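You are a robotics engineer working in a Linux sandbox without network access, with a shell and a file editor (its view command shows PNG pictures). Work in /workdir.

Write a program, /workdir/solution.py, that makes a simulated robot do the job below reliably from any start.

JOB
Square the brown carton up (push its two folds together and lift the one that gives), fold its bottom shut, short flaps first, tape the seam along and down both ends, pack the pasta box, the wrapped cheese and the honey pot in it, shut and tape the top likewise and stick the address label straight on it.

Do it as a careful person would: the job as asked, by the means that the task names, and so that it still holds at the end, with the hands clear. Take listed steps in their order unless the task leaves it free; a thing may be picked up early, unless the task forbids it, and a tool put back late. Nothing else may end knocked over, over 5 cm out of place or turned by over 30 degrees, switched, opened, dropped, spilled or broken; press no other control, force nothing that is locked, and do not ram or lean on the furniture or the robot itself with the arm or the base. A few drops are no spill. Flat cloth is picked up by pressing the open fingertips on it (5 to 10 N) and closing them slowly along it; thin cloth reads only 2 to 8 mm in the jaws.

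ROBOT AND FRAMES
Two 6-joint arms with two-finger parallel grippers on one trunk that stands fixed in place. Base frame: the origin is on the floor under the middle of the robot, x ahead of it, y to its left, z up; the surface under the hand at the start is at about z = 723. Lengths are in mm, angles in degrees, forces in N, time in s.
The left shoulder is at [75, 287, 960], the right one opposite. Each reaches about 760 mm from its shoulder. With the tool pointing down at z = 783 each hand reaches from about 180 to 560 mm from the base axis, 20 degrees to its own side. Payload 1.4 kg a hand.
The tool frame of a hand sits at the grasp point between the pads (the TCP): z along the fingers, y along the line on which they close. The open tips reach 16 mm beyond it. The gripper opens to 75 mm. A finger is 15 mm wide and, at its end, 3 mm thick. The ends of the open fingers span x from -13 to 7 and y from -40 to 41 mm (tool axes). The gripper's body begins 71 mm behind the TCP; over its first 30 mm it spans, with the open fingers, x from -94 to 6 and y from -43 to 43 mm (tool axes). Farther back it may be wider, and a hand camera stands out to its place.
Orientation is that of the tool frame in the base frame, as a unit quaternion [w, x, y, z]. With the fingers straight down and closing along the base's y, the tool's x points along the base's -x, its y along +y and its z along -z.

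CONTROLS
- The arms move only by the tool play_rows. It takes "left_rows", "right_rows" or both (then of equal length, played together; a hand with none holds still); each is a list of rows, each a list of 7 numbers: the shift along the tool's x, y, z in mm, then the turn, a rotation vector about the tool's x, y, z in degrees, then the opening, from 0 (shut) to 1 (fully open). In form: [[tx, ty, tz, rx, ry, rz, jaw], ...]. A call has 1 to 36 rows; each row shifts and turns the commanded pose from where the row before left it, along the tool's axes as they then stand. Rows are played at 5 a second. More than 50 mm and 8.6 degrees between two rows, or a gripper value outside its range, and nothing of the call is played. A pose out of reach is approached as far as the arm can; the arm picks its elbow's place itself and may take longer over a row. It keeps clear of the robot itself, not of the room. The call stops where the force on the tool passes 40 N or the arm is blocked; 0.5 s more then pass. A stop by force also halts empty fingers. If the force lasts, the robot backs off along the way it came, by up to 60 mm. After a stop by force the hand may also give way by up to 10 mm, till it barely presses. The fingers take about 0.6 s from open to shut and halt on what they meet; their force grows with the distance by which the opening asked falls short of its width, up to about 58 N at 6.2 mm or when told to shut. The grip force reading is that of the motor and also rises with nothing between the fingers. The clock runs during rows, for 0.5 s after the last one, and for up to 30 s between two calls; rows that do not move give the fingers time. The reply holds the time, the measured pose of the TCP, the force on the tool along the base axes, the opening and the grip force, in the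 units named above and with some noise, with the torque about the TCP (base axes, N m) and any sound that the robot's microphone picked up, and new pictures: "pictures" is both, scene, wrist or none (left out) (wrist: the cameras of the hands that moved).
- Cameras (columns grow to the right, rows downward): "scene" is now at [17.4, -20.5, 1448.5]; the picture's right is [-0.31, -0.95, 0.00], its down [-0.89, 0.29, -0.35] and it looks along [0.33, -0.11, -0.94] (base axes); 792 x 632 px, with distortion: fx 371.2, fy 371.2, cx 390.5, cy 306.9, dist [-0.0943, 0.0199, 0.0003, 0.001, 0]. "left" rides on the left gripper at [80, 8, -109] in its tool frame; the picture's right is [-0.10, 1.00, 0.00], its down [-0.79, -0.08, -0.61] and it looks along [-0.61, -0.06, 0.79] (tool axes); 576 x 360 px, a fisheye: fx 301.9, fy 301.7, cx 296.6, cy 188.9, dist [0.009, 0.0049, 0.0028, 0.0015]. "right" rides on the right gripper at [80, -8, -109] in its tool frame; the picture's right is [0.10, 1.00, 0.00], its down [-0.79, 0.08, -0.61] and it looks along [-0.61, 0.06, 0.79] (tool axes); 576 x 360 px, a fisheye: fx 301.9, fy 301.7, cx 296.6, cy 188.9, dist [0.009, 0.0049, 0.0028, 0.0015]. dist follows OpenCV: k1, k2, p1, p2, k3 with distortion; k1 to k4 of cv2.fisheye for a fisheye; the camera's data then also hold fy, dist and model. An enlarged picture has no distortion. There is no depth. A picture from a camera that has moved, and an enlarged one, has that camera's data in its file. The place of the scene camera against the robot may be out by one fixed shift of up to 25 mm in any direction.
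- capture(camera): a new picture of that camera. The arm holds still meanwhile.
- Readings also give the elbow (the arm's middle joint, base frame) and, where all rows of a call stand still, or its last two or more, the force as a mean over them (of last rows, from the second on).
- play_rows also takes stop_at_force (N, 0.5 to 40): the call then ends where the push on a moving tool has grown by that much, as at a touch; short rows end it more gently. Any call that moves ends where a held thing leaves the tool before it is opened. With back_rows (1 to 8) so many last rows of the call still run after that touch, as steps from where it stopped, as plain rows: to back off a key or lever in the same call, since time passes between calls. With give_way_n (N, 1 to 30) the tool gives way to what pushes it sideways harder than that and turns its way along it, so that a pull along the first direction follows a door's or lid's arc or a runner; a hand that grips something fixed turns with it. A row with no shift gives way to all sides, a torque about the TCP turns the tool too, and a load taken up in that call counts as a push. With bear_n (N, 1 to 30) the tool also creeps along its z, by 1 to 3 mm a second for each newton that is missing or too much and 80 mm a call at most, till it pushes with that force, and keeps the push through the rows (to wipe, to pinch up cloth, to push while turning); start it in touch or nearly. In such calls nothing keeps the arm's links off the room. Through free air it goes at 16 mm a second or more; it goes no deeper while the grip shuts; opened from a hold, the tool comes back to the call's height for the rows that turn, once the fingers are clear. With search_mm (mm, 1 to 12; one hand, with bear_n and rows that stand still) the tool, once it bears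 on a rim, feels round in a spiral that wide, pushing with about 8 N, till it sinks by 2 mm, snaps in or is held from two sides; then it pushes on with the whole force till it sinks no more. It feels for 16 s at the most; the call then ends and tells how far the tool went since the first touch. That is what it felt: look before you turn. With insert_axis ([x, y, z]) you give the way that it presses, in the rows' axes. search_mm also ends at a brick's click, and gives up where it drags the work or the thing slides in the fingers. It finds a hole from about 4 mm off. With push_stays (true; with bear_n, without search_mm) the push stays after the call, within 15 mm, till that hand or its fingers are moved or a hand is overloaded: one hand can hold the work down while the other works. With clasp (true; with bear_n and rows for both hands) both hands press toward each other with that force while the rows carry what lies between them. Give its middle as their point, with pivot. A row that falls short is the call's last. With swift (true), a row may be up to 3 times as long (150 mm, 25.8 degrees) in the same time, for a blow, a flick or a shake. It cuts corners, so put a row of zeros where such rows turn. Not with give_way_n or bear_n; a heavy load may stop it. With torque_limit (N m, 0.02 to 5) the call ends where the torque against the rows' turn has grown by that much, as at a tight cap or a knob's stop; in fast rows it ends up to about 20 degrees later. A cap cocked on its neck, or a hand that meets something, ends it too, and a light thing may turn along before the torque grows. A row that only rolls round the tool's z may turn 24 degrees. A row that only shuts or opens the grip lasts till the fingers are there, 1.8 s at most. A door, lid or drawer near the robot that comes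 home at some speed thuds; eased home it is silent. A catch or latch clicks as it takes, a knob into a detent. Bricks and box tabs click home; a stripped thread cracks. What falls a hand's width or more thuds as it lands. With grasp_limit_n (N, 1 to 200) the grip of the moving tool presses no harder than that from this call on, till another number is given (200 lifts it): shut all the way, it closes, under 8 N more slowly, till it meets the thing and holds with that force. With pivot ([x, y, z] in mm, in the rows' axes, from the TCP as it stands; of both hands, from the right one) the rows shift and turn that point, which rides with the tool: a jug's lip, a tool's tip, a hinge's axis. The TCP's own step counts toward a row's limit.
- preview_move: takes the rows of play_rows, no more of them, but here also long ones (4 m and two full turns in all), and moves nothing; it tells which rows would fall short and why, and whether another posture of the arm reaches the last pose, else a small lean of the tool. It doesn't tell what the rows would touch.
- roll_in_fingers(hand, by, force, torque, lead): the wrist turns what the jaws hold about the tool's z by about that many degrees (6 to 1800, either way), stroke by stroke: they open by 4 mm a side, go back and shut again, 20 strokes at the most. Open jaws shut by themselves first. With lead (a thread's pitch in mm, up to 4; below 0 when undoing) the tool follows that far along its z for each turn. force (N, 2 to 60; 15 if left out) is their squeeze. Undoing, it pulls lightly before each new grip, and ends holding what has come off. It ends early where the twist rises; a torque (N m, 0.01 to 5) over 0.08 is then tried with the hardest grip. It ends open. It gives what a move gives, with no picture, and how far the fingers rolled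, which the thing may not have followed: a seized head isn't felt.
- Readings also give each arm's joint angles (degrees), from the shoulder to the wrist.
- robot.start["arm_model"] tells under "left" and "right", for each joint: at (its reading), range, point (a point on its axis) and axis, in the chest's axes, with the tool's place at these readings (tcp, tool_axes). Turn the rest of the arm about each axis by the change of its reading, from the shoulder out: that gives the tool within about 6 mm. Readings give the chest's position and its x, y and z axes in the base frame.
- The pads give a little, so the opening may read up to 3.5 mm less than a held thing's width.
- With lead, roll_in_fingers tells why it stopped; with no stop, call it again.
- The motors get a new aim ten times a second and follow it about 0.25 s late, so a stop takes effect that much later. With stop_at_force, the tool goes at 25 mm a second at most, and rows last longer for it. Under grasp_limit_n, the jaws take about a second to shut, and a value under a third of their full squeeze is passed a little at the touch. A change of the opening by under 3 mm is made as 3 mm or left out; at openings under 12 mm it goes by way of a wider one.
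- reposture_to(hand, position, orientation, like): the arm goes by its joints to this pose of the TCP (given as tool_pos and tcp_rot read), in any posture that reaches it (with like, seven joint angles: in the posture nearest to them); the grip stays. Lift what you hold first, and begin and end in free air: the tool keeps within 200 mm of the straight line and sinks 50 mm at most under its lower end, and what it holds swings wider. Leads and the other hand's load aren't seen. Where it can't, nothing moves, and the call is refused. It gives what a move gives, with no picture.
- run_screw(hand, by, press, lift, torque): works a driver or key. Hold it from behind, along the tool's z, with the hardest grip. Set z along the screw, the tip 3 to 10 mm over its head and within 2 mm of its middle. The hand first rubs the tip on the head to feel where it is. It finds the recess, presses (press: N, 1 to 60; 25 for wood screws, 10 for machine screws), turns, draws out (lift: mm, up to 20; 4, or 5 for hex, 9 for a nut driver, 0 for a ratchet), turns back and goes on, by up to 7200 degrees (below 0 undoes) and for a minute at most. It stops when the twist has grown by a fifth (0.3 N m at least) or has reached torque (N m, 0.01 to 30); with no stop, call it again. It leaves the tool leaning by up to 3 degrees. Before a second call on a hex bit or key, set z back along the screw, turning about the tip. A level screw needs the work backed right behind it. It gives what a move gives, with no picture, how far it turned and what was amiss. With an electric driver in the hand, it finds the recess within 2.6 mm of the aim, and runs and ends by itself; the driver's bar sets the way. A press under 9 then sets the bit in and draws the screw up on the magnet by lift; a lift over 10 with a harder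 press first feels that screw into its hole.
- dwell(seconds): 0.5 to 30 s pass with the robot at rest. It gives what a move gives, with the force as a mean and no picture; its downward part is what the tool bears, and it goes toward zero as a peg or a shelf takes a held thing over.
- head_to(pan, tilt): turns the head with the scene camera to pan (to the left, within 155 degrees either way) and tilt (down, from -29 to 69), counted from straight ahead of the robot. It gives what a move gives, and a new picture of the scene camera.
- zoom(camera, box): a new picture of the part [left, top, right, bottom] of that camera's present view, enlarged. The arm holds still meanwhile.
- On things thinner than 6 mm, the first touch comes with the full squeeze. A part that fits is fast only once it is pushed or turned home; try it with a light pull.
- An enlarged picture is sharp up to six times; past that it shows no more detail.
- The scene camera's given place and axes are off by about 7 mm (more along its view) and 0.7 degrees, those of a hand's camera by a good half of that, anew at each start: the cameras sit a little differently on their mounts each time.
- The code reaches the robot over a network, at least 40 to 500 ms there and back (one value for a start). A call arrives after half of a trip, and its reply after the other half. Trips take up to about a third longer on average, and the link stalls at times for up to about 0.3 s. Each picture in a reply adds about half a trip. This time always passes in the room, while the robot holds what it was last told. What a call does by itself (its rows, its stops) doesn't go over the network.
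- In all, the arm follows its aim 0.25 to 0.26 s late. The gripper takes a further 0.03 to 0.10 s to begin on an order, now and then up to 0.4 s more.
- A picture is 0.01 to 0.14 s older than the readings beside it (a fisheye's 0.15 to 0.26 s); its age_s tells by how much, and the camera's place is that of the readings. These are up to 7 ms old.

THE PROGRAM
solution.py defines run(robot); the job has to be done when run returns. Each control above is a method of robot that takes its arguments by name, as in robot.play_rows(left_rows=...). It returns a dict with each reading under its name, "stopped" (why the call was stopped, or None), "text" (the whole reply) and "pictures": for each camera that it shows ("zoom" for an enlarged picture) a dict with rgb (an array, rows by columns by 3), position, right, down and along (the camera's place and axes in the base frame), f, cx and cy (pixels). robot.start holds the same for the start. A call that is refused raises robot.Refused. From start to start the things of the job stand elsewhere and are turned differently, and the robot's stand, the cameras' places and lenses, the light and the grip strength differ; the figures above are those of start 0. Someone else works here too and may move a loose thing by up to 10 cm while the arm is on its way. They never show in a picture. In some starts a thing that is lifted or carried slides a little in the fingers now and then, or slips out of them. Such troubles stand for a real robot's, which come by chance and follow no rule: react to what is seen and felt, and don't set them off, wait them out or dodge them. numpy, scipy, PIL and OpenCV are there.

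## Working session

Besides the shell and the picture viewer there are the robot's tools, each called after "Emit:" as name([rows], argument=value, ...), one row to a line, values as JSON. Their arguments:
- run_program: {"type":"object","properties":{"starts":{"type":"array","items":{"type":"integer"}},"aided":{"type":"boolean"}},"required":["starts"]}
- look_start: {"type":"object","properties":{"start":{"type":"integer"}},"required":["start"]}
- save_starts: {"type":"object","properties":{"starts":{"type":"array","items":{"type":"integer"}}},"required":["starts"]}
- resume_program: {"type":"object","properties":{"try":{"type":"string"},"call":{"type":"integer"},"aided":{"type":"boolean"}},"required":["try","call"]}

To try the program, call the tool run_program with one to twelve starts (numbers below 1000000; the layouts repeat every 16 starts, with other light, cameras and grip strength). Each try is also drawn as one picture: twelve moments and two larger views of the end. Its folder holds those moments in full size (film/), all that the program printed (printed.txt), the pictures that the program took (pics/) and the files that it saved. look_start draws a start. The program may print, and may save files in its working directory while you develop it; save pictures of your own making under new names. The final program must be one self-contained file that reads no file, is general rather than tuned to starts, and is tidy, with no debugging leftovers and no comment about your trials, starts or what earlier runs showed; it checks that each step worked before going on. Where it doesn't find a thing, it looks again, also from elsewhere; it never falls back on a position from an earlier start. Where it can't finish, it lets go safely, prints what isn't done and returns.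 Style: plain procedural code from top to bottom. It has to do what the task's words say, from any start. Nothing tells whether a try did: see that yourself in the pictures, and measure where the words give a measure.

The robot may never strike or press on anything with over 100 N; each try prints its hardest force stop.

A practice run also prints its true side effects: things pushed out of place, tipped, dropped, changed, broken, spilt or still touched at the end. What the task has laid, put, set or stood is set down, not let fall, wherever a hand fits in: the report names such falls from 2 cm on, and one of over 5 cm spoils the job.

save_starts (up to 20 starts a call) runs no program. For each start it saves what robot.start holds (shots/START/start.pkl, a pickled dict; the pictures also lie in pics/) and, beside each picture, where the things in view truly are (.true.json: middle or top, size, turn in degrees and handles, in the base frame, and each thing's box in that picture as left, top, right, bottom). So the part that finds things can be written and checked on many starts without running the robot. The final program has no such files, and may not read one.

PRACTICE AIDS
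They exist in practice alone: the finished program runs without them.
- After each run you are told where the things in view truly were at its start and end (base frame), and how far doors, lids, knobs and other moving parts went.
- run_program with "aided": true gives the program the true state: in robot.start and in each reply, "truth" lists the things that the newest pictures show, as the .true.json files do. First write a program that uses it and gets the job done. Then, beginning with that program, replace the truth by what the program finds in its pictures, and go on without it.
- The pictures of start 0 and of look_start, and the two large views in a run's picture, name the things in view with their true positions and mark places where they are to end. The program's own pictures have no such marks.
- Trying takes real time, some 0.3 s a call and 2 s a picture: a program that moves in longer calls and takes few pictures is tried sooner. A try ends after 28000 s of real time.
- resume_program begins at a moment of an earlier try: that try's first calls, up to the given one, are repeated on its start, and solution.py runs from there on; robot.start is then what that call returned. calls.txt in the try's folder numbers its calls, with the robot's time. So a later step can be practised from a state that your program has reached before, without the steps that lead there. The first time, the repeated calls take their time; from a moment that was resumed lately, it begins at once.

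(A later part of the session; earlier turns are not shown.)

```bash
cd /workdir; cat src/c_seeing.py
```

```text
# ---------------------------------------------------------------- pictures

def picture_from(data, hand=None):
    """A picture with its camera set where it truly is, its slopes, and the parts of the robot in its way."""
    eye, axes = vec(*data["position"]), np.column_stack([data["right"], data["down"], data["along"]])
    light = np.log(cv2.GaussianBlur(data["rgb"].astype(np.float32), (0, 0), 1.1) + 12)
    channels = np.dstack([light.mean(2), 2.5 * (light[..., 0] - light[..., 1]), 2 * (light[..., 1] - light[..., 2])])
    balls = {h: body_balls(h, read_joints(h), read_gap(h), loaded=False) for h in SIDE}
    picture = {"light": light, "slopes": [cv2.Sobel(channels, cv2.CV_32F, 1 - k, k, scale=1 / 8) for k in (0, 1)],
               "size": vec(*light.shape[1::-1]), "focal": vec(data["f"], data.get("fy", data["f"])),
               "centre": vec(data["cx"], data["cy"]), "dist": data.get("dist"), "fisheye": data.get("model") == "fisheye"}
    if hand is None:
        picture.update(eye=WORLD["scene"][0] @ eye + WORLD["scene"][1], axes=WORLD["scene"][0] @ axes)
    else:
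        place, tool = read_pose(hand)
        picture.update(hand=hand, joints=read_joints(hand), mount=(tool.T @ (eye - place), tool.T @ axes))
        picture["eye"], picture["axes"] = hand_camera(picture, ARM[hand]["errors"])
        balls[hand] = balls[hand][3:]
    return {**picture, "robot": np.vstack(list(balls.values()))}


def hand_camera(picture, errors):
    """Place and axes of a hand's camera; the last six errors are those of its mount."""
    place, tool = true_pose(picture["hand"], picture["joints"], errors)
    return place + tool @ (picture["mount"][0] + errors[11:14]), tool @ turn(errors[14:17]) @ picture["mount"][1]


def project(picture, points):
    seen = (points - picture["eye"]) @ picture["axes"]
    flat, k = seen[..., :2], picture["dist"]
    if picture["fisheye"]:
        radius = norm(flat)[..., None] + 1e-9
        angle = np.arctan2(radius, seen[..., 2:])
        flat = flat / radius * angle * np.polyval([*k[::-1], 1], angle ** 2)
    else:
        flat = flat / np.maximum(seen[..., 2:], 1)
        if k is not None and len(k):
            flat = flat * np.polyval([k[1], k[0], 1], (flat ** 2).sum(-1, keepdims=True))
    return picture["centre"] + picture["focal"] * flat


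def scene_picture(place, half):
    """An enlarged picture from the scene camera that reaches `half` mm to either side of a place."""
    whole = WORLD["view"]
    reach = np.minimum(half * whole["focal"][0] / ((place - whole["eye"]) @ whole["axes"][:, 2]), whole["size"] / 2 - 1)
    middle = np.clip(project(whole, place), reach, whole["size"] - reach)
    box = [int(v) for v in (*(middle - reach), *(middle + reach))]
    return picture_from(call("zoom", camera="scene", box=box)["pictures"]["zoom"])


def hand_picture(hand):
    return picture_from(call("capture", camera=hand)["pictures"][hand], hand)


def in_view(picture, points, solids):
    """Which points are in the picture, and behind neither the solids nor the robot."""
    pixels, rays = project(picture, points), points - picture["eye"]
    seen = (pixels > 3).all(1) & (pixels < picture["size"] - 4).all(1) & (rays @ picture["axes"][:, 2] > 10)
    for middle, axes, half in solids:
        start, step, half = (picture["eye"] - middle) @ axes, rays @ axes + 1e-9, np.maximum(half - 0.8, 0.05)
        a, b = (-half - start) / step, (half - start) / step
        enter, leave = np.minimum(a, b).max(1), np.maximum(a, b).min(1)
        seen &= (enter >= leave) | (enter > 1 - 2 / norm(rays)) | (leave < 0)
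    to_balls, length = picture["robot"][:, :3] - picture["eye"], norm(rays)[:, None]
    along = rays / length @ to_balls.T
    nearest = np.clip(along, 0, length)
    return seen & ((to_balls ** 2).sum(1) - 2 * nearest * along + nearest ** 2 > (picture["robot"][:, 3] + 3) ** 2).all(1)


def normals_in(picture, points, tangents):
    """The pixels of edge points, and the edges' normals there."""
    pixels = project(picture, points)
    run = project(picture, points + tangents) - pixels
    return pixels, run[:, ::-1] * (1, -1) / (norm(run)[:, None] + 1e-9)


def clearness(slope):
    slope = np.maximum(slope, 0)
    return slope ** 2 / (slope ** 2 + 0.02 ** 2)


def edge_peaks(picture, pixels, normals, reach, count):
    """Offsets (px) and clearness of the clearest edges along the normals through the pixels."""
    steps, tangents = np.arange(-reach - 1, reach + 2), normals[:, ::-1] * (-1, 1)
    spots = pixels[:, None] + normals[:, None] * steps[:, None]
    gx, gy = (np.mean([cv2.remap(slope, (spots + side * tangents[:, None]).astype(np.float32), None, cv2.INTER_LINEAR)
                       for side in (-3, 0, 3)], 0) for slope in picture["slopes"])
    across, along = (norm(gx * d[:, 0, None, None] + gy * d[:, 1, None, None]) for d in (normals, tangents))
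    before, here, after = across[:, :-2], across[:, 1:-1], across[:, 2:]
    height = np.where((here > before) & (here >= after), here - 1.5 * along[:, 1:-1], 0)
    offset = np.clip(steps[1:-1] + 0.5 * (before - after) / np.minimum(before - 2 * here + after, -1e-9), -reach, reach)
    best = np.argsort(-height, 1)[:, :count]
    return np.take_along_axis(offset, best, 1), clearness(np.take_along_axis(height, best, 1))


def fit(picture, model, guess, spread, tries=150):
    """Finds the values, within about `spread` of the guess, that lay a model's edges on those in the picture.

    model(values) gives edge points, their tangents and the solids that may hide them. The result holds
    the values, their covariance, the count of points in view and the share of these that met an edge.
    """
    dice, eye = np.random.default_rng(0), np.eye(len(guess))
    found = np.zeros(len(guess))
    for stage, (widest, starts) in enumerate(((70, tries), (25, tries // 2), (6, 8), (4, 8))):
        values = guess + found * spread
        points, tangents, solids = model(values)
        seen = in_view(picture, points, solids)
        if seen.sum() < 8:
            return {"values": values, "covariance": np.diag(spread ** 2), "count": 0, "share": 0.0}
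        pixels, normals = normals_in(picture, points[seen], tangents[seen])
        gain = np.column_stack([((project(picture, model(values + 0.01 * spread * e)[0][seen]) - pixels) * normals).sum(1)
                                for e in eye]) / 0.01
        reach = int(np.clip(2.2 * np.percentile(norm(gain), 75), 4, widest))
        offsets, clear = edge_peaks(picture, pixels, normals, reach, 7 if stage < 2 else 3)
        squares = (gain[:, :, None] * gain[:, None, :]).reshape(len(gain), -1)
        trials = dice.normal(size=(starts, len(guess)))
        trials *= (1, dice.random(trials.shape) < 0.3, 0.05, 0.03)[stage]
        trials[0] = 0
        for blur in ((7, 7, 5, 5, 3.5, 3.5, 2.5, 2.5, 1.8, 1.8), (4, 3, 2.5, 2.5, 1.8, 1.8), (2.5, 1.8, 1.3, 1.3, 1.3))[min(stage, 2)]:
            weights = clear * np.exp(-0.5 * ((offsets - (trials @ gain.T)[..., None]) / blur) ** 2)
            targets, weights = offsets[np.arange(len(gain)), weights.argmax(2)], weights.max(2)
            best = (weights.sum(1) - ((trials + found) ** 2).sum(1)).argmax()
            firmness = (weights @ squares).reshape(-1, *eye.shape) / blur ** 2 + 2 * eye
            trials = np.linalg.solve(firmness, ((weights * targets) @ gain / blur ** 2 - 2 * found)[..., None])[..., 0]
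        found = found + trials[best]
    return {"values": guess + found * spread, "covariance": np.linalg.inv(firmness[best]) * np.outer(spread, spread),
            "count": int(seen.sum()), "share": float(weights[best].mean())}


def edge_maps(picture, slack):
    """For eight directions, how clear an edge runs that way within `slack` pixels of each pixel."""
    gx, gy = picture["slopes"]
    xx, xy, yy = (cv2.blur((a * b).sum(2), (3, 3)) for a, b in ((gx, gx), (gx, gy), (gy, gy)))
    maps = []
    for angle in np.arange(8) * 22.5:
        across = np.maximum(xx * cos(angle) ** 2 + xy * sin(2 * angle) + yy * sin(angle) ** 2, 0)
        clear = clearness(np.sqrt(across) - 2.5 * np.sqrt(np.maximum(xx + yy - across, 0))).astype(np.float32)
        maps.append(cv2.GaussianBlur(cv2.dilate(clear, np.ones((slack + 1,) * 2)), (0, 0), 0.4 * slack + 0.3))
    return np.array(maps)


def direction_of(normals):
    return np.round(heading(normals.T) / 22.5).astype(int) % 8


def pixel_values(picture, layers, layer, points):
    """The values of the given layers at the points' pixels; NaN outside the picture."""
    pixels = project(picture, points) + 0.5
    inside = ((pixels > 0) & (pixels < picture["size"])).all(-1)
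    pixels = (pixels * inside[..., None]).astype(int)
    return np.where(inside, layers[layer, pixels[..., 1], pixels[..., 0]], np.nan)


def mean_seen(values, unseen):
    return np.nan_to_num(values, nan=unseen).mean(-1)


def colour_contrast(picture, colour, inside, outside):
    """How far, from 0 to 1, the points inside have more of a colour than those outside."""
    layer = (picture["light"] @ colour)[None]
    more = pixel_values(picture, layer, 0, inside) - pixel_values(picture, layer, 0, outside)
    return mean_seen(np.clip(more, -0.5, 1), 0)


def search(picture, model, middle, reach, yaws, step, paint=None, count=4):
    """The places and turns, within `reach` of the middle, at which a model suits the picture best.

    model(x, y, yaw) gives edges as for fit, and paint(x, y, yaw) what colour_contrast takes.
    """
    xs, ys = (np.arange(-(r // step), r // step + 1) * step for r in np.broadcast_to(reach, 2))
    shifts = np.array([(x, y, 0) for x in xs for y in ys], float)[:, None]
    maps = edge_maps(picture, int(step * picture["focal"][0] / norm(vec(*middle[:2], MAT_Z) - picture["eye"])) + 1)
    scores = []
    for yaw in yaws:
        points, tangents, solids = model(*middle[:2], yaw)
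        seen = in_view({**picture, "robot": picture["robot"][:0], "centre": picture["centre"] + 5e3,
                        "size": picture["size"] + 1e4}, points, solids)
        points, tangents = points[seen], tangents[seen]
        direction = direction_of(normals_in(picture, points, tangents)[1])
        scores.append(mean_seen(pixel_values(picture, maps, direction, points + shifts), 0.1))
        if paint:
            colour, inside, outside = paint(*middle[:2], yaw)
            scores[-1] += 0.4 * colour_contrast(picture, colour, inside + shifts, outside + shifts)
    scores, spots = np.array(scores), []
    for _ in range(count):
        k, i = np.unravel_index(scores.argmax(), scores.shape)
        spots.append(vec(*(middle[:2] + shifts[i, 0, :2]), yaws[k]))
        scores[np.ix_(np.abs(np.array(yaws) - yaws[k]) < 12, norm(shifts[:, 0] - shifts[i, 0]) < 3.5 * step)] = -9
    return spots


# ---------------------------------------------------------------- shapes

def lines(ends, spacing=9):
    """Points and tangents spread along lines."""
    points, tangents = [], []
    for a, b in np.array(ends, float):
        count = max(1, round(norm(b - a) / spacing))
        points += [a + (b - a) * (k + 0.5) / count for k in range(count)]
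        tangents += [unit(b - a)] * count
    return np.array(points), np.array(tangents)


def rectangle(a, b, z, x=0):
    corners = [(x - a, -b, z), (x + a, -b, z), (x + a, b, z), (x - a, b, z)]
    return list(zip(corners, corners[1:] + corners[:1]))


def circle(x, y, z, radius, count=24):
    corners = [(x + radius * cos(a), y + radius * sin(a), z) for a in np.arange(count) * 360 / count]
    return list(zip(corners, corners[1:] + corners[:1]))


def post(x, y, low, high, radius):
    """Solids that together come close to an upright cylinder."""
    return [(vec(x, y, (low + high) / 2), turn(Z * a), vec(0.96 * radius, 0.28 * radius, (high - low) / 2)) for a in range(0, 180, 30)]


def cuboid(a, b, height):
    return rectangle(a, b, 0) + rectangle(a, b, height) + [((x, y, 0), (x, y, height)) for x in (-a, a) for y in (-b, b)]


def shape(edges, solids, colour, inside, outside, spacing=9):
    return {"edges": lines(edges, spacing), "solids": solids, "colour": vec(*colour),
            "inside": np.array(inside, float), "outside": np.array(outside, float)}


def ring(a, b, z, x=0, y=0):
    """Twelve points round a rectangle."""
    return [(x + a * i, y + b * j, z) for i in (-1, -0.33, 0.33, 1) for j in (-1, -0.33, 0.33, 1) if max(abs(i), abs(j)) == 1]


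def flat_carton_edges():
    edges = [((-50, -202, 10), (50, -202, 10)), ((-50, 202, 5), (50, 202, 5))]
    for s in (-1, 1):
        edges += [((s * 133.3, -197, 13), (s * 133.3, 37, 13)), ((s * 129.3, 44, 12), (s * 129.3, 198, 7.5)),
                  ((s * 53, -198, 13), (s * 130, -198, 13)), ((s * 50, 199, 7), (s * 126, 199, 7)),
                  ((s * 55, 37, 13), (s * 130, 37, 13)), ((s * 52, 43, 12), (s * 126, 43, 12))]
    return edges


ROLL, ROLLER, ROLLER_RADIUS = vec(129, 27, 29), vec(235, -34, 29), 12.0
SHAPES = {
    "mat": shape(rectangle(175, 225, 0), [], (-4, 4, 0), ring(165, 215, 0), ring(185, 235, 0), 10),
    "flat carton": shape(flat_carton_edges(), [block((-137, -208, -2), (137, 208, 5))], (4, -4, 0),
                         ring(120, 190, 12), ring(145, 215, 0), 10),
    "pasta box": shape(cuboid(55, 26, 60), [block((-55, -26, 0), (55, 26, 60))], (-1.3, 0, 1.3),
                       ring(44, 17, 60), ring(85, 65, 30), 6),
    "wrapped cheese": shape(rectangle(33, 18, 40) + rectangle(48.5, 23.5, 38.5), [block((-47, -22, 0), (47, 22, 38))],
                            (1.7, -1.7, 0), ring(24, 13, 40), ring(42, 21.5, 40), 6),
    "honey pot": shape(circle(0, 0, 63, 25) + circle(0, 0, 53, 25) + circle(0, 0, 2, 25), post(0, 0, 0, 63, 25),
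                       (1, 1, -2), ring(13, 13, 63)[::2] + ring(13, 13, 25)[::2], ring(55, 55, 30), 6),
    "tape gun": shape(circle(*ROLL[:2], 56, 37.5) + circle(*ROLL[:2], 56, 54) + circle(*ROLL[:2], 59, 14.5, 10)
                      + circle(*ROLLER[:2], 56, ROLLER_RADIUS, 10)
                      + [((-58, y, z), (60, y, z)) for y, z in ((-10, 43), (9.3, 15))],
                      [block((-61, -9, 16), (65, 9, 42)), block((200, -44, 3), (246, -5, 54))] + post(*ROLL[:2], 0, 55, 54),
                      (2.5, -2.5, 0), ring(19, 19, 55, *ROLL[:2])[::2] + ring(50, 4, 44)[::2],
                      ring(50, 50, 55, *ROLL[:2])[::2] + ring(70, 45, 29)[::2]),
    "label": shape(rectangle(57, 38, 75) + rectangle(59, 60, 74, 26)[:3],
                   [block((-33, -60, 0), (85, 60, 73))], (0.4, 0.4, 0.4), ring(36, 34, 75, 17), ring(45, 50, 75, 27), 7),
}


def placed(name, place, axes):
    """The edge points, tangents and solids of a thing at a pose."""
    points, tangents = SHAPES[name]["edges"]
    solids = [(place + axes @ middle, axes @ own, half) for middle, own, half in SHAPES[name]["solids"]]
    return place + points @ axes.T, tangents @ axes.T, solids


def painted(name, place, axes):
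    return SHAPES[name]["colour"], *(place + SHAPES[name][part] @ axes.T for part in ("inside", "outside"))


def locate(picture, name, middle, reach, yaws, step=5, floor=TABLE_Z, behind=()):
    """Looks for a thing that stands near the middle; gives its place, its turn and how well it fits."""
    def pose(x, y, yaw):
        return vec(x, y, floor), turn(Z * yaw)

    def model(*values):
        points, tangents, solids = placed(name, *pose(*values))
        return points, tangents, solids + list(behind)

    found = []
    for spot in search(picture, lambda *v: placed(name, *pose(*v)), middle, reach, yaws, step, lambda *v: painted(name, *pose(*v))):
        result = fit(picture, lambda v: model(*v), spot, vec(step, step, 4 if len(yaws) > 1 else 0.5), 40)
        place, axes = pose(*result["values"])
        found.append({"place": place, "axes": axes, "yaw": result["values"][2], "solids": placed(name, place, axes)[2],
                      "share": result["share"], "count": result["count"],
                      "colour": float(colour_contrast(picture, *painted(name, place, axes)))})
    return max(found, key=lambda thing: thing["share"] * min(1, thing["count"] / 30) + 0.5 * thing["colour"])
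```

```bash
cd /workdir; cat src/d_calibrate.py src/e_carton.py; cat dev/new.py; ls dev
```

```text
# ---------------------------------------------------------------- bringing cameras and arms to agree

# Expected size and spread of an arm's errors: joints, root shift, root tilt, camera shift, camera turn.
USUAL_ERRORS = vec(0, 0.7, 0, 0, 0, 0, 0, 0, -4, 0, -0.9, 0, 0, 0, 0, 0, 0)
ERROR_SPREAD = vec(1.2, 1.2, 1.5, 3, 3, 3, 7, 7, 7, 0.7, 0.7, 3.5, 3.5, 3.5, 0.4, 0.4, 0.4)
# Pitch, roll, spin and height of the fingertips for the pictures that an arm is measured by.
MEASURING_POSES = ((15, 0, 0, 900), (25, 30, -20, 960), (15, 50, 10, 930), (20, 45, -50, 880), (12, 25, -90, 930),
                   (0, 10, -60, 860), (30, 10, -70, 900), (0, -15, 0, 850), (-5, 20, 30, 890), (35, 0, 20, 850))


def bench_edges(mat, flat):
    """Edges of the mat and of the flat carton on it; each is given by x, y and yaw."""
    a, b = (placed(name, vec(x, y, MAT_Z), turn(Z * yaw)) for name, (x, y, yaw) in (("mat", mat), ("flat carton", flat)))
    return np.vstack([a[0], b[0]]), np.vstack([a[1], b[1]]), b[2]


def jolted(edges, about, values):
    """Edges shifted by the first three values and turned about a place by the other three."""
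    points, tangents, solids = edges
    axes = turn(values[3:])
    origin = about + values[:3] - axes @ about
    return origin + points @ axes.T, tangents @ axes.T, [(origin + axes @ m, axes @ a, half) for m, a, half in solids]


def shift_scene(about, values):
    axes, (old_axes, old_shift) = turn(values[3:]), WORLD["scene"]
    WORLD["scene"] = axes @ old_axes, about + values[:3] + axes @ (old_shift - about)


def find_bench():
    """Finds the mat and the flat carton; their known sizes give the scene camera's height and tilt."""
    for half in (480, 650):
        picture = scene_picture(vec(430, 0, MAT_Z), half)
        flat = locate(picture, "flat carton", vec(430, 0), half / 2.4, np.arange(-45, 46, 3), 7, MAT_Z)
        mat = locate(picture, "mat", vec(430, 0), half / 2.4, np.arange(-6, 7, 2), 7, MAT_Z, flat["solids"])
        about = mat["place"]
        picture = scene_picture((about + flat["place"]) / 2, 330)
        guess = vec(*about[:2], mat["yaw"], *flat["place"][:2], flat["yaw"], 0, 0, 0)
        result = fit(picture, lambda v: jolted(bench_edges(v[:3], v[3:6]), about, vec(0, 0, *v[6:], 0)),
                     guess, vec(4, 4, 0.7, 4, 4, 0.7, 12, 0.7, 0.7), 400)
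        if result["share"] > 0.55:
            values = result["values"]
            shift_scene(about, -vec(0, 0, *values[6:], 0))
            return values[:3], values[3:6]
    raise Trouble("the mat with the flat carton is not to be seen")


def measuring_pose(hand, camera, edges, pitch, roll, spin, height):
    """Of the safe places for a hand held thus, the one from which its camera sees most of the edges."""
    room, best, most = room_for(hand, JAW_SPAN), None, 40
    for x in range(260, 561, 50):
        for y in range(-40, 321, 60):
            point = way(vec(x, y * SIDE[hand], height), pointing(hand, pitch, roll, spin), JAW_SPAN)
            q = joints_at(hand, point)
            if room(q) > 30:
                eye, axes = hand_camera({**camera, "joints": q}, ARM[hand]["errors"])
                view = {**camera, "eye": eye, "axes": axes, "robot": body_balls(hand, q, JAW_SPAN)[3:]}
                worth = (in_view(view, edges[0], edges[2]) * np.minimum(1, 300 / norm(edges[0] - eye)) ** 2).sum()
                if worth > most:
                    best, most = point, worth
    return best


def sight(picture, errors, edges, spread, tries):
    """Where the edges seem to lie in a hand's picture, as a jolt about its fingertips."""
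    eye, axes = hand_camera(picture, errors)
    place, tool = true_pose(picture["hand"], picture["joints"], errors)
    about = place + tool @ TIP
    steep = (eye[2] - MAT_Z) / norm(edges[0] - eye) > 0.3
    near = edges[0][steep], edges[1][steep], edges[2]
    view = {**picture, "eye": eye, "axes": axes, "robot": carried(hand_balls(picture["hand"], JAW_SPAN)[3:], place, tool)}
    result = fit(view, lambda v: jolted(near, about, v), np.zeros(6), spread, tries)
    noise = 2 * result["covariance"] + np.diag([0.6 ** 2] * 3 + [0.15 ** 2] * 3)
    return {**result, "picture": picture, "eye": eye, "axes": axes, "about": about, "weigh": np.linalg.inv(np.linalg.cholesky(noise))}


def solve_errors(pictures, edges, middle):
    """Both arms' errors, and the jolt that takes the scene camera's frame to theirs; then the share of pictures that agree."""
    usual = np.r_[USUAL_ERRORS, USUAL_ERRORS, 0, 0, 0]
    spread = np.r_[ERROR_SPREAD, ERROR_SPREAD, 25, 25, 0.7]

    def split(values):
        return {"left": values[:17], "right": values[17:34]}, vec(*values[34:36], 0, 0, 0, values[36])

    def misses(values, sights, base):
        errors, jolt = split(values)
        more = jolt - base
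        for seen in sights:
            eye, axes = hand_camera(seen["picture"], errors[seen["picture"]["hand"]])
            back = seen["axes"] @ axes.T
            about = middle + jolt[:3] + turn(more[3:]) @ (seen["about"] - middle - base[:3])
            yield seen["weigh"] @ (np.r_[seen["eye"] + back @ (about - eye) - seen["about"],
                                         turn_of(back @ turn(more[3:]))] - seen["values"])

    def residuals(values, sights, base):
        softened = [miss / (1 + miss @ miss / 20) ** 0.4 for miss in misses(values, sights, base)]
        return np.concatenate([(values - usual) / spread] + softened)

    values = usual
    for leeway, tries in ((vec(17, 17, 8, 2.5, 2.5, 2.5), 500), (vec(4, 4, 3, 1, 1, 1), 100)):
        errors, base = split(values)
        sights = [sight(p, errors[p["hand"]], jolted(edges, middle, base), leeway, tries) for p in pictures]
        sights = [seen for seen in sights if seen["share"] > 0.5 and seen["count"] > 50]
        values = least_squares(residuals, values, x_scale=spread, max_nfev=25, args=(sights, base)).x
    agreeing = [seen["picture"]["hand"] for seen, miss in zip(sights, misses(values, sights, base)) if norm(miss) < 6]
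    return *split(values), min(agreeing.count(hand) for hand in SIDE)


def calibrate():
    """Measures both arms against the mat and the flat carton, with the cameras on the hands."""
    park()
    WORLD["view"] = picture_from(call("head_to", pan=0, tilt=58)["pictures"]["scene"])
    mat, flat = find_bench()
    WORLD["mat"], edges, pictures = vec(*mat[:2], MAT_Z), bench_edges(mat, flat), []
    for hand in SIDE:
        camera = hand_picture(hand)
        for pose in MEASURING_POSES:
            point = measuring_pose(hand, camera, edges, *pose)
            if point:
                travel(hand, point, rest=1.2)
                pictures.append(hand_picture(hand))
        park(hand)
    errors, jolt, agreeing = solve_errors(pictures, edges, WORLD["mat"])
    if agreeing < 5:
        raise Trouble("the hands' pictures do not agree")
    shift_scene(WORLD["mat"], jolt)
    WORLD["mat"] = WORLD["mat"] + jolt[:3]
    for hand in SIDE:
        q = joints_at(hand, aim(hand))
        ARM[hand]["errors"] = errors[hand]
        ARM[hand]["aim"] = way_at(hand, q, JAW_SPAN)


# ---------------------------------------------------------------- the carton

LENGTH, WIDTH, HEIGHT, FLAP, BOARD = 244.0, 164.0, 102.0, 80.5, 4.0
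FAR, NEAR, LEFT, RIGHT = range(4)


def carton_at(place, axes, upper=(0, 0, 0, 0), lower=(0, 0, 0, 0), shear=0.0):
    """A carton that rests on the mat. Its own x runs along the seam and its z along the tube.

    Flaps are listed as far, near (the short ones), left and right; 0 is upright and 90 shut.
    """
    carton = {"middle": vec(*place[:2], 0), "axes": axes, "shear": shear, "upper": vec(*upper), "lower": vec(*lower)}
    lowest = min(middle[2] - np.abs(own[2]) @ half for middle, own, half in boards(carton).values())
    carton["middle"][2] = MAT_Z - lowest
    return carton


def yaw_of(carton):
    """The heading of the seam; of a lying carton, that of the tube."""
    return heading(carton["axes"][:, 0 if carton["axes"][2, 2] > 0.7 else 2])


def wall(carton, side):
    """A wall's middle, its inward normal, its direction and its half length."""
    along, across, _ = carton["axes"].T
    slant = sin(carton["shear"]) * along + cos(carton["shear"]) * across
    s = 1 if side in (FAR, LEFT) else -1
    if side in (FAR, NEAR):
        normal = cos(carton["shear"]) * along - sin(carton["shear"]) * across
        return carton["middle"] + s * LENGTH / 2 * along, -s * normal, slant, WIDTH / 2
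    return carton["middle"] + s * WIDTH / 2 * slant, -s * across, along, LENGTH / 2


def hinge(carton, side, end=1):
    """The middle of a flap's crease; end is 1 for the upper flaps and -1 for the lower."""
    return wall(carton, side)[0] + end * carton["axes"][:, 2] * (HEIGHT / 2 - (4 if side in (FAR, NEAR) else 0))


def boards(carton):
    """The walls and flaps as solids, under (side, 0) and (side, end)."""
    solids, up = {}, carton["axes"][:, 2]
    for side in range(4):
        middle, inward, along, half = wall(carton, side)
        solids[side, 0] = middle, np.column_stack([up, along, inward]), vec(HEIGHT / 2 - (4 if side in (FAR, NEAR) else 0), half, BOARD / 2)
        for end, angle in ((1, carton["upper"][side]), (-1, carton["lower"][side])):
            out, face = end * up * cos(angle) + inward * sin(angle), inward * cos(angle) - end * up * sin(angle)
            solids[side, end] = (hinge(carton, side, end) + out * FLAP / 2, np.column_stack([out, along, face]),
                                 vec(FLAP / 2, half - 5, BOARD / 2))
    return solids


# Edge points in a board's own axes, as parts of its half sizes, with the axis that each edge runs along.
FLAP_RIM = [(x, y, 0) for x in np.linspace(-0.7, 0.85, 7) for y in (-1, 1)]
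FLAP_EDGES = {count: np.array(FLAP_RIM + [(1, y, 1) for y in np.linspace(-0.93, 0.93, count)]) for count in (15, 22)}
CREASE_EDGES = {count: np.array([(-1, y, 1) for y in np.linspace(-0.93, 0.93, count)]) for count in (15, 22)}
CORNER_EDGES = np.array([(x, y * 1.008, 0) for x in np.linspace(-0.85, 0.85, 9) for y in (-1, 1)])


def board_edges(solid, marks):
    middle, axes, half = solid
    return middle + (marks[:, :2] * half[:2]) @ axes[:, :2].T, axes.T[marks[:, 2].astype(int)]


def carton_edges(carton, bent):
    """Edge points, tangents and solids of the carton. Only the creases listed as bent show as edges."""
    solids, edges = boards(carton), []
    for (side, end), solid in solids.items():
        count = 15 if side in (FAR, NEAR) else 22
        if end == 1 or end == -1 and carton["lower"][side] < 45:
            edges.append(board_edges(solid, FLAP_EDGES[count]))
        if (side, end) in bent:
            edges.append(board_edges(solid, CREASE_EDGES[count]))
        if not end and side in (LEFT, RIGHT):
            edges.append(board_edges(solid, CORNER_EDGES))
    return np.vstack([e[0] for e in edges]), np.vstack([e[1] for e in edges]), list(solids.values())


def bent_creases(carton):
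    return [(side, end) for end, key in ((1, "upper"), (-1, "lower")) for side in range(4) if abs(carton[key][side]) > 25]


def varied(carton, x, y, yaw=0, shear=0, upper=0):
    return carton_at(vec(x, y), turn(Z * yaw) @ carton["axes"], carton["upper"] + upper, carton["lower"], carton["shear"] + shear)


def best_flap_angle(picture, maps, carton, side, usual, leeway):
    """The angle at which an upper flap's edges are seen best."""
    marks, scores = FLAP_EDGES[15 if side in (FAR, NEAR) else 22], {}
    for angle in np.arange(usual - 2.5 * leeway, usual + 2.5 * leeway, 2.0):
        upper = carton["upper"].copy()
        upper[side] = angle
        solids = boards({**carton, "upper": upper})
        points, tangents = board_edges(solids[side, 1], marks)
        seen = in_view(picture, points, solids.values())
        clear = pixel_values(picture, maps, direction_of(normals_in(picture, points, tangents)[1]), points)
        scores[angle] = (clear[seen] - 0.3).sum() - 0.7 * ((angle - usual) / leeway) ** 2
    return max(scores, key=scores.get)


def locate_carton(picture, guess, reach=30, swing=10, shear=0.3, flaps=4):
    """Fits the carton to a picture, from a guess; the other arguments tell how far that may be off."""
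    flaps, bent, found = np.broadcast_to(flaps, 4) + 0.1, bent_creases(guess), []
    maps = edge_maps(picture, 2)
    yaws = np.arange(-(swing // 2.5), swing // 2.5 + 1) * 2.5
    for spot in search(picture, lambda *v: carton_edges(varied(guess, *v), bent), guess["middle"], reach, yaws, 5, count=2):
        values = vec(*spot, 0, 0, 0, 0, 0)
        for spread in (vec(5, 5, 2, shear, *np.minimum(flaps, 8)), vec(2, 2, 1, min(shear, 2), *np.minimum(flaps, 3))):
            result = fit(picture, lambda v: carton_edges(varied(guess, *v[:4], v[4:]), bent), values, spread, 60)
            values = result["values"]
            carton = varied(guess, *values[:4], values[4:])
            for side in np.flatnonzero((flaps > 5) & (spread[0] > 2)):
                carton["upper"][side] = best_flap_angle(picture, maps, carton, side, guess["upper"][side], flaps[side])
                values[4 + side] = carton["upper"][side] - guess["upper"][side]
        found.append({**carton, "share": result["share"], "count": result["count"]})
    return max(found, key=lambda carton: carton["share"])


"offline: loads the new sources"
import glob,json,pickle,sys,time,os
for _f in sorted(glob.glob('/workdir/src/[a-y]_*.py')): exec(compile(open(_f).read(),_f,'exec'))
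np.set_printoptions(precision=1,suppress=True,linewidth=220)
def raw(f):
    c=json.load(open(f[:-4]+'.json')); c['rgb']=cv2.imread(f)[:,:,::-1].copy(); return c
def blank():
    for h in SIDE: ARM[h].update(errors=np.zeros(17),trim=np.zeros(6),load=None)
    WORLD['scene']=(np.eye(3),np.zeros(3))
def set_reading(**poses):
    r=LINK['reading']=LINK['reading'] or {}
    for h,(p,R,g) in poses.items():
        x,y,z,w=Rotation.from_matrix(R).as_quat(); r.update({h+'_tool_pos':list(p),h+'_tcp_rot':[w,x,y,z],h+'_finger_gap':g})
def parked(): set_reading(**{h:(vec(330,520*s,1010),pointing(h,10,yaw=35*s),75) for h,s in SIDE.items()})
def rgb_of(pic): return (255*(np.clip(np.exp(pic['light'])-12,0,255)/255)**0.7).astype(np.uint8)
def overlay(pic,pts,solids=(),size=400,pad=30,mark=True):
    seen=in_view(pic,pts,solids); uv=project(pic,pts); ok=uv[seen] if seen.sum()>3 else uv; lo,hi=ok.min(0)-pad,ok.max(0)+pad; c=(lo+hi)/2; s=size/(hi-lo).max()
    im=cv2.warpAffine(rgb_of(pic),np.array([[s,0,size/2-s*c[0]],[0,s,size/2-s*c[1]]]),(size,size),flags=cv2.INTER_AREA)
    for u,v in (uv[seen]-c)*s+size/2:
        if mark: cv2.circle(im,(int(u*8),int(v*8)),8,(255,255,0),-1,cv2.LINE_AA,3)
    return im
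def sheet(ims,cols=4,labels=None):
    for i,l in enumerate(labels or []): cv2.putText(ims[i],str(l),(3,13),0,0.45,(0,255,255))
    ims=list(ims)+[ims[0]*0]*(-len(ims)%cols)
    cv2.imwrite('/workdir/pics/m.png',np.vstack([np.hstack(ims[i:i+cols]) for i in range(0,len(ims),cols)])[:,:,::-1])
MATS={0:(360,-115),1:(410,-65),2:(510,35),3:(510,85),4:(410,-65),5:(410,-15),6:(410,-15),7:(410,-15),8:(510,35),9:(510,85),10:(460,-15),11:(410,85),12:(510,-15),13:(460,-15),14:(410,-15),15:(410,35)}
def layout(st): return pickle.load(open(f'/workdir/runs/06{4+st//8}_start{st}/D.pkl','rb'))['truth']
def true_flat(TR):
    g=lambda k:vec(*TR[k]['pivot']); yaw=heading(g('back top flap')+g('back bottom flap')-g('left top flap')-g('left bottom flap'))+90; v=turn(Z*yaw)@Y
    C=((g('back top flap')+g('back bottom flap'))/2+vec(*TR['back wall']['centre']))/2+v*80; D=((g('left top flap')+g('left bottom flap'))/2+vec(*TR['left wall']['centre']))/2-v*120
    return vec(*((C+D)/2)[:2],MAT_Z),yaw
blank()
NAMES={'pasta box':'pasta box','wrapped cheese':'wrapped cheese','honey pot':'honey pot','tape gun':'red tape gun','label':'address label'}
def true_things(TR):
    o={}
    for n,t in NAMES.items():
        e=TR[t]; P=vec(*(e['handles'][0] if 'gun' in n else e['centre'])[:2],720); yaw=e['yaw']+(90 if n=='label' else 0); A=turn(Z*yaw)
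        o[n]=dict(place=P,axes=A,yaw=yaw,solids=placed(n,P,A)[2],share=0.8,colour=0.8,count=99)
    return o
b.py
cal.pkl
cl.py
fitk.py
fold.py
gunlib.py
k1.py
kin.py
lib.py
m.py
mat.pkl
n1.py
n2.py
n3.py
n4.py
n5.py
n6.py
new.py
off.py
pk.py
s1.py
s10.py
s11.py
s12.py
s13.py
s14.py
s15.py
s16.py
s17.py
s18.py
s19.py
s2.py
s20.py
s21.py
s22.py
s23.py
s24.py
s25.py
s26.py
s3.py
s4.py
s5.py
s6.py
s7.py
s8.py
s9.py
scenes.pkl
su.py
t1.py
t10.py
t11.py
t12.py
t13.py
t14.py
t15.py
t16.py
t17.py
t18.py
t19.py
t2.py
t20.py
t21.py
t22.py
t23.py
t24.py
t25.py
t26.py
t27.py
t28.py
t28b.py
t29.py
t3.py
t30.py
t31.py
t32.py
t33.py
t34.py
t35.py
t36.py
t37.py
t38.py
t39.py
t4.py
t40.py
t41.py
t42.py
t43.py
t44.py
t45.py
t5.py
t6.py
t7.py
t8.py
t9.py
v1.py
v2.py
v3.py
v4.py
vis.py
```

```bash
cd /workdir/dev; for f in t19 t10 t27 t28 fold cl; do echo "#### $f"; cat $f.py; done
```

```text
#### t19
def main():
    call('head_to',pan=0,tilt=60)
    C,u=tflat(); v=np.cross(Z,u); C[2]=723; yaw=np.degrees(np.arctan2(u[1],u[0]))
    RL,RR=down(yaw,0,-25),down(yaw,0,15)
    def L(a,z): return (tipto(C+v*a+Z*z-u*10,RL),RL,0)
    def Rr(a,z): return (tipto(C+v*a+Z*z-u*10,RR,-37.5),RR,1)
    rt=lambda:tip('right',-37.5)-C
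    hi=lambda w:(w[0]+Z*90,rot(v,-20)@w[1],w[2])
    play({'left':[hi(L(132,25)),L(132,25),L(132,12)],'right':[hi(Rr(-292,25)),Rr(-292,25),Rr(-292,12)]})
    touch('left',-Z,30); touch('right',-Z,30); zl,zr=tip('left')[2]-723,rt()[2]; al=(tip('left')-C)@v
    print('touch %.1f %.1f'%(zl,zr))
    def st(k): print(k,'l %.1f %.1f r %.1f %.1f'%((tip('left')-C)@v,tip('left')[2]-723-zl,rt()@v,rt()[2]-zr),'tilt',tilt_of('left',v),tilt_of('right',v),'F %.0f %.0f'%(force('left')@v,force('right')@v),'ang',lw(),((tflat()[0]-C)@np.column_stack([u,v,Z])),T('back wall')[2])
    def push(F,a,z,**k):
        p,R,j=Rr(a,z); pl=L(al,zl)[0]
        return play({'right':[(*lean('right',p,R,v*F,C+v*a+Z*z),j)],'left':[(*lean('left',pl,RL,-v*F*0.8-Z*(5+F*0.3),C+v*al),0)]},**k)
    a=-272
    for hgt in (5,7,8.5,10,11.5):
        push(0,a-(7 if hgt>5 else 20),zr+hgt+2,mm=8); settle({'right':Rr(a-7,zr+hgt)[0]},3,Z); dz=CMD['right'][0][2]-pos('right')[2]
        push(7,a+(0 if hgt>5 else 8),zr+hgt+dz*0.5,mm=5); st(f'h{hgt}'); a=rt()@v
        r=push(29,a+5,zr+hgt+dz,mm=8); st('  F')
        if abs(force('right')@v)<12 and lw()<4: raise Abort('lost')
        if r['stopped']: continue
        push(29,a+5,zr+hgt+dz+22,mm=5); st('  up')
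        if lw()>4: break
        push(10,a,zr+hgt+dz,mm=8)
#### t10
def run(rb):
    begin(rb,STATE)
    def geo():
        global C,u,v,yaw
        C=T('front bottom flap','pivot'); u=unit(np.cross(T('front bottom flap','axis'),Z)); C=C+u*51; v=np.cross(Z,u); C[2]=723; yaw=np.degrees(np.arctan2(u[1],u[0]))
    geo(); print(C,u)
    G=32
    def F(th,inn,steep=None):
        R=down(yaw,0,32); t=np.radians(th); f=C-v*(120+160*np.cos(t))+Z*(4+160*np.sin(t)); d=unit(C+v*120+Z*4-f)
        if steep: d=v*np.cos(np.radians(steep))-Z*np.sin(np.radians(steep))
        # lower tip lies on the right wall (or the corner on its face), upper tip on the back wall
        dz=G*np.sin(np.radians(32)); lo=f+Z*(4-dz)+v*(dz/np.tan(np.radians(max(th,58))))-v*4
        return (tipto(lo+d*inn,R,-G/2),R,G/75)
    def L(a,z,rl): R=down(yaw,0,-rl); return (tipto(C+v*a+Z*z,R),R,0)
    go('left',*L(122,-3,50))
    th0=lw(); p,R,j=F(th0,-20); play({'right':[(p+Z*15,R,j),(p,R,j),F(th0,8)]},mm=15)
    for th in (45,60,75,90,100):
        go('right',*F(th,20),mm=10); print(th,'tips',tip('left'),tip('right'),'F',force('left'),force('right'),'ang',lw(),T('front bottom flap','pivot'))
    keep('a0',zoom_at('scene',snap('scene'),C,300))
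    go('right',*F(100,15,60),mm=10); print(lw(),force('right'))
    play({'left':[L(150,8,50),L(260,100,45)]},mm=15); print(lw(),force('right'),T('front bottom flap','pivot'))
    mark('a100')
    for th in (110,120,130,135,140):
        go('right',*F(th,12,60),mm=10); print(th,'tips',tip('right'),'F',force('right'),'ang',lw(),T('front bottom flap','pivot'))
    keep('a1',zoom_at('scene',snap('scene'),C,300))
    for th in (120,110,100,90,80):
        go('right',*F(th,-5,60),mm=10); print(th,'back',tip('right'),'F',force('right'),'ang',lw(),T('front bottom flap','pivot'))
    go('right',CMD['right'][0]+Z*40); go('right',CMD['right'][0]-v*100); print(lw()); call('dwell',seconds=20); print(lw())
    keep('a2',zoom_at('scene',snap('scene'),C,300))
    mark('end')
#### t27
def main():
    call('head_to',pan=0,tilt=58); h='right'
    C=T('front bottom flap','pivot'); u=unit(np.cross(T('front bottom flap','axis'),Z)); C=C+u*51; v=np.cross(Z,u); C[2]=723; yaw=np.degrees(np.arctan2(u[1],u[0]))
    G=32
    def F(th,inn,steep=None):
        R=down(yaw,0,32); t=np.radians(th); f=C-v*(120+160*np.cos(t))+Z*(4+160*np.sin(t)); d=v*np.cos(np.radians(steep))-Z*np.sin(np.radians(steep))
        dz=G*np.sin(np.radians(32)); lo=f+Z*(4-dz)+v*(dz/np.tan(np.radians(max(th,58))))-v*4
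        return (tipto(lo+d*inn,R,-G/2),R,G/75)
    play({h:[F(th,12,60) for th in (100,110,120,130,135)]},mm=10); call('dwell',seconds=14)
    play({h:[F(th,-5,60) for th in (130,120,110,100,90,80,70)]},mm=10); snap('scene'); flaps()
    go(h,CMD[h][0]+Z*60)
    R=down(0,20,0); N=lambda x,z:(tipto(V(x,35,z),R),R,1)
    play({h:[(V(300,-100,1000),R,1),N(290,930),N(290,862)]}); play({h:[N(368,862)]},mm=10); play({h:[N(350,862),N(340,930)]}); snap('scene'); flaps()
    b=T('back wall'); ax=T('back bottom flap','axis'); yaw=np.degrees(np.arctan2(ax[0],-ax[1])); sh=-160*np.cos(np.radians(lw())); c=b-rot(Z,yaw)@V(0,sh/2,80); print(c,yaw)
    W,W2,F=stand_path(c,yaw,V(430,0,0),0,psi=60,dip=25,shear=sh/2)
    p,R,j=W[0]; play({h:[(p+V(-10,0,40),R,j),W[0]]}); play({h:W[1:2]},mm=12)
    play({h:W[2:]},mm=6,deg=3,grasp_limit_n=30); play({h:W2},mm=15,deg=4); play({h:[F]},mm=5)
    go(h,jaw=0.4); p,R=CMD[h]; play({h:[(p-R[:,2]*30+Z*35,R),(p-R[:,2]*120+V(-40,0,30),R)]})
    go(h,V(400,-230,1020),orient(h,20,30),0); snap('scene'); flaps()
    mark('up')
    both_short('bottom',(0,14,30,60,90,110,130))
    mark('short')
#### t28
def main():
    h='right'; both_short('bottom',(60,110,140,156))
    play({'left':[(V(400,250,1030),orient('left',20,30,-40),0)],'right':[(V(430,-200,1040),orient(h,10,45,-60),0)]}); snap('scene')
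    b,f=T('back bottom flap','pivot'),T('front bottom flap','pivot'); c=(b+f)/2; yaw=np.degrees(np.arctan2((b-f)[1],(b-f)[0]))
    def P(c,yaw,up,g,back=0):
        A=rot(Z,yaw)@rot(Y,90); R=A@frame(rot(Z,60)@X,-Z); return (c+rot(Z,yaw)@V(82,0,52+up)-R@V(3,0,16+back),R,g/75)
    play({h:[P(c,yaw,10,40,80),P(c,yaw,0,40)]},mm=15); go(h,jaw=0,grasp_limit_n=30)
    e=V(440,0,c[2])
    play({h:[P(c,yaw,20,0)]+[P(c+(e-c)*k/6,yaw+(-90-yaw)*k/6,20,0) for k in range(1,7)]},mm=15,deg=4); play({h:[P(e,-90,0,0)]},mm=5)
    play({h:[P(e,-90,0,35),P(e,-90,20,35,90)]},mm=15); go(h,V(400,-230,1020),orient(h,20,30,-40),0)
    snap('scene'); flaps(); print(hinges('bottom'))
    mark('x')
    both_long('bottom',(14,40,70,90))
    mark('long')
#### fold
def orient(h,pitch,roll,spin=0,yaw=0): return down(yaw,pitch,-SIDE[h]*roll)@rot(Z,-SIDE[h]*spin)
def hinges(end):
    "hinge middles near, far, left, right of the flaps that are up"
    snap('scene'); P=[T(f'{k} {end} flap','pivot') for k in('left','right','front','back')]
    s=sorted(P[:2],key=lambda p:p[0]); l=sorted(P[2:],key=lambda p:-p[1]); return s[0],s[1],l[0],l[1]
def arc(P,i,t,r): t=np.radians(t); return P+(Z*np.cos(t)+i*np.sin(t))*r+(Z*np.sin(t)-i*np.cos(t))*2
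def short_flap(end,far,h='right',top=106):
    n,f,l,r=hinges(end); P=f if far else n; i=unit((n-f) if far else (f-n)); yaw=np.degrees(np.arctan2((f-n)[1],(f-n)[0]))
    W=[]
    for t,rad in ((-15,125),(-18,72),(0,68),(15,63),(30,59),(45,57),(60,56),(75,56),(90,56),(top,56)):
        R=orient(h,np.interp(t,[0,100],[45,27] if far else [12,8]),15 if far else 10,0,yaw); W.append((tipto(arc(P,i,t,rad),R),R,0))
    play({h:W[:2]})
    for k in (4,6,9):
        play({h:W[k-2:k+1] if k<9 else W[7:]},mm=8); snap('scene'); print('  ',k,'tip',tip(h)-P,'F',force(h),'moved',(hinges(end)[1 if far else 0]-P)); flaps()
    settle({h:W[-1][0]}); look('s%d'%far); flaps()
    R=orient(h,40 if far else 22,15,0,yaw); play({h:[(W[-1][0]+Z*50,),(tipto(P+i*70+Z*115,R),R,0)]}); snap('scene'); flaps()
def both_short(end,tops,hold=25):
    snap('scene'); P=sorted([T(f'{k} {end} flap','pivot') for k in('left','right')],key=lambda p:-p[1]); v=unit(P[0]-P[1]); yaw=np.degrees(np.arctan2(-v[0],v[1])); print(P,yaw)
    H={'left':(P[0],-v),'right':(P[1],v)}
    def A(h,t,rad=None):
        R=orient(h,12,np.interp(t,[10,80,115,155],[5,30,30,15]),-90,yaw); P=arc(*H[h],t,rad or np.interp(t,[-20,25,60,120,150],[62,56,60,58,54])); n=unit(arc(*H[h],t+1,60)-arc(*H[h],t,60))
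        return (*lean(h,tipto(P,R),R,n*np.interp(t,[-10,40],[0,4]),P),0)
    play({h:[(lambda w:(w[0]+Z*50+Y*SIDE[h]*40,orient(h,15,25,-70,yaw),0))(A(h,-35,70)),A(h,-35,70)] for h in SIDE}); t0=-26
    for top in tops:
        r=play({h:[A(h,t) for t in range(t0,top+1,2)] for h in SIDE},mm=12); t0=top
        look(f'b{top:03}'); print(top,'F',force('left'),force('right'),T(f'front {end} flap','pivot'),tip('left')-P[0],tip('right')-P[1]); flaps()
        if r['stopped'] or abs(lw()-90)>25: raise Abort('flap')
    call('dwell',seconds=hold); snap('scene'); flaps()
    play({h:[A(h,t) for t in range(top,40,-15)]+[(A(h,45)[0]+Z*80,)] for h in SIDE},mm=15); look('c'); print('  free'); flaps()
def both_long(end,tops,hold=20,dx=0):
    n,f,l,r=hinges(end); a=unit(f-n); yaw=np.degrees(np.arctan2(a[1],a[0])); v=np.cross(Z,a); mid=(l+r)/2+a*dx
    H={'left':(l-a*((l-mid)@a),-v),'right':(r-a*((r-mid)@a),v)}
    def A(h,t):
        R=orient(h,10,np.interp(t,[10,75],[35,45]),-20,yaw); return (tipto(arc(*H[h],t,np.interp(t,[-20,20,60],[66,64,62])),R),R,0)
    play({h:[(lambda w:(w[0]+Z*50+Y*SIDE[h]*40,orient(h,15,35,-20,yaw),0))(A(h,-35)),A(h,-35)] for h in SIDE}); t0=-26
    for top in tops:
        r=play({h:[A(h,t) for t in range(t0,top+1,2)] for h in SIDE},mm=12); t0=top
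        look(f'l{top:03}'); print(top,'F',force('left'),force('right'),T(f'front {end} flap','pivot'),tip('left')-H['left'][0],tip('right')-H['right'][0]); flaps()
        if r['stopped'] or abs(lw()-90)>25: raise Abort('flap')
    settle({h:A(h,top)[0] for h in SIDE}); call('dwell',seconds=hold); snap('scene'); flaps()
    play({h:[A(h,t) for t in range(top,40,-15)]+[(A(h,45)[0]+Z*40+Y*SIDE[h]*100,)] for h in SIDE},mm=15); look('m'); print('  free'); flaps()
#### cl
def look(n,P=V(440,0,830),half=300): keep(n,zoom_at('scene',snap('scene'),P,half))
def fork(h,c,yaw,d,F=0,out=0,half=84):
    s=SIDE[h]; W=rot(Z,yaw); R=W@rot(Y,d-90)@orient(h,0,30); P=c+W@Y*s*(half+out)
    return (*lean(h,tipto(P,R,37.5*s),R,-s*F*(W@Y),P),1)
def both(*argsets,**k): return play({h:[fork(h,*a) for a in argsets] for h in SIDE},**k)
def walls_mid():
    snap('scene')
    P=[T(f'{k} {e} flap','pivot') for k in('front','back') for e in('bottom','top')]; v=unit(P[0]-P[2]); v*=np.sign(v[1])
    return np.mean(P,0),round(np.degrees(np.arctan2(-v[0],v[1])),1),round(np.degrees(np.arcsin(v[2])),1),unit(P[1]-P[0])*10
def stand_path(c,yaw0,end,yaw1,off=0,psi=65,dip=15,depth=28,shear=0,H=82,far=131,near=131):
    "c: middle of the lying carton's walls; yaw0: heading of its axis; end: middle of where it is to stand"
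    def pose(t,yaw,mid,g,up=0,deep=depth,loose=0):
        A=rot(Z,yaw)@rot(Y,t); o=V(mid[0],mid[1],723+far*np.sin(np.radians(t))+(H+2)*np.cos(np.radians(t))+up)
        R=A@rot(Y,loose)@frame(rot(Z,psi)@X,-Z)
        return (o+A@V(-near+deep,off+shear*(1-t/90),H)-R@V(3,0,16),R,g/75)
    a=rot(Z,yaw0)@X; m=c+a*(far-far*np.cos(np.radians(dip))+(H+2)*np.sin(np.radians(dip)))
    p,R,j=pose(0,yaw0,c,50,0,depth,dip)
    W=[(p-R[:,2]*(depth+14)/np.cos(np.radians(psi))/np.cos(np.radians(dip))*1.0,R,j),(p,R,j),pose(dip/2,yaw0,(c+m)/2,20,0,depth,dip/2),pose(dip*0.7,yaw0,c+(m-c)*0.7,0,0,depth,dip*0.3)]
    W2=[pose(t,yaw0+(yaw1-yaw0)*(t-dip)/(90-dip),m+(end-m)*min(1,(t-dip)/50),0,30) for t in np.linspace(dip,90,7)]
    return W,W2,pose(90,yaw1,end,0,0)
```

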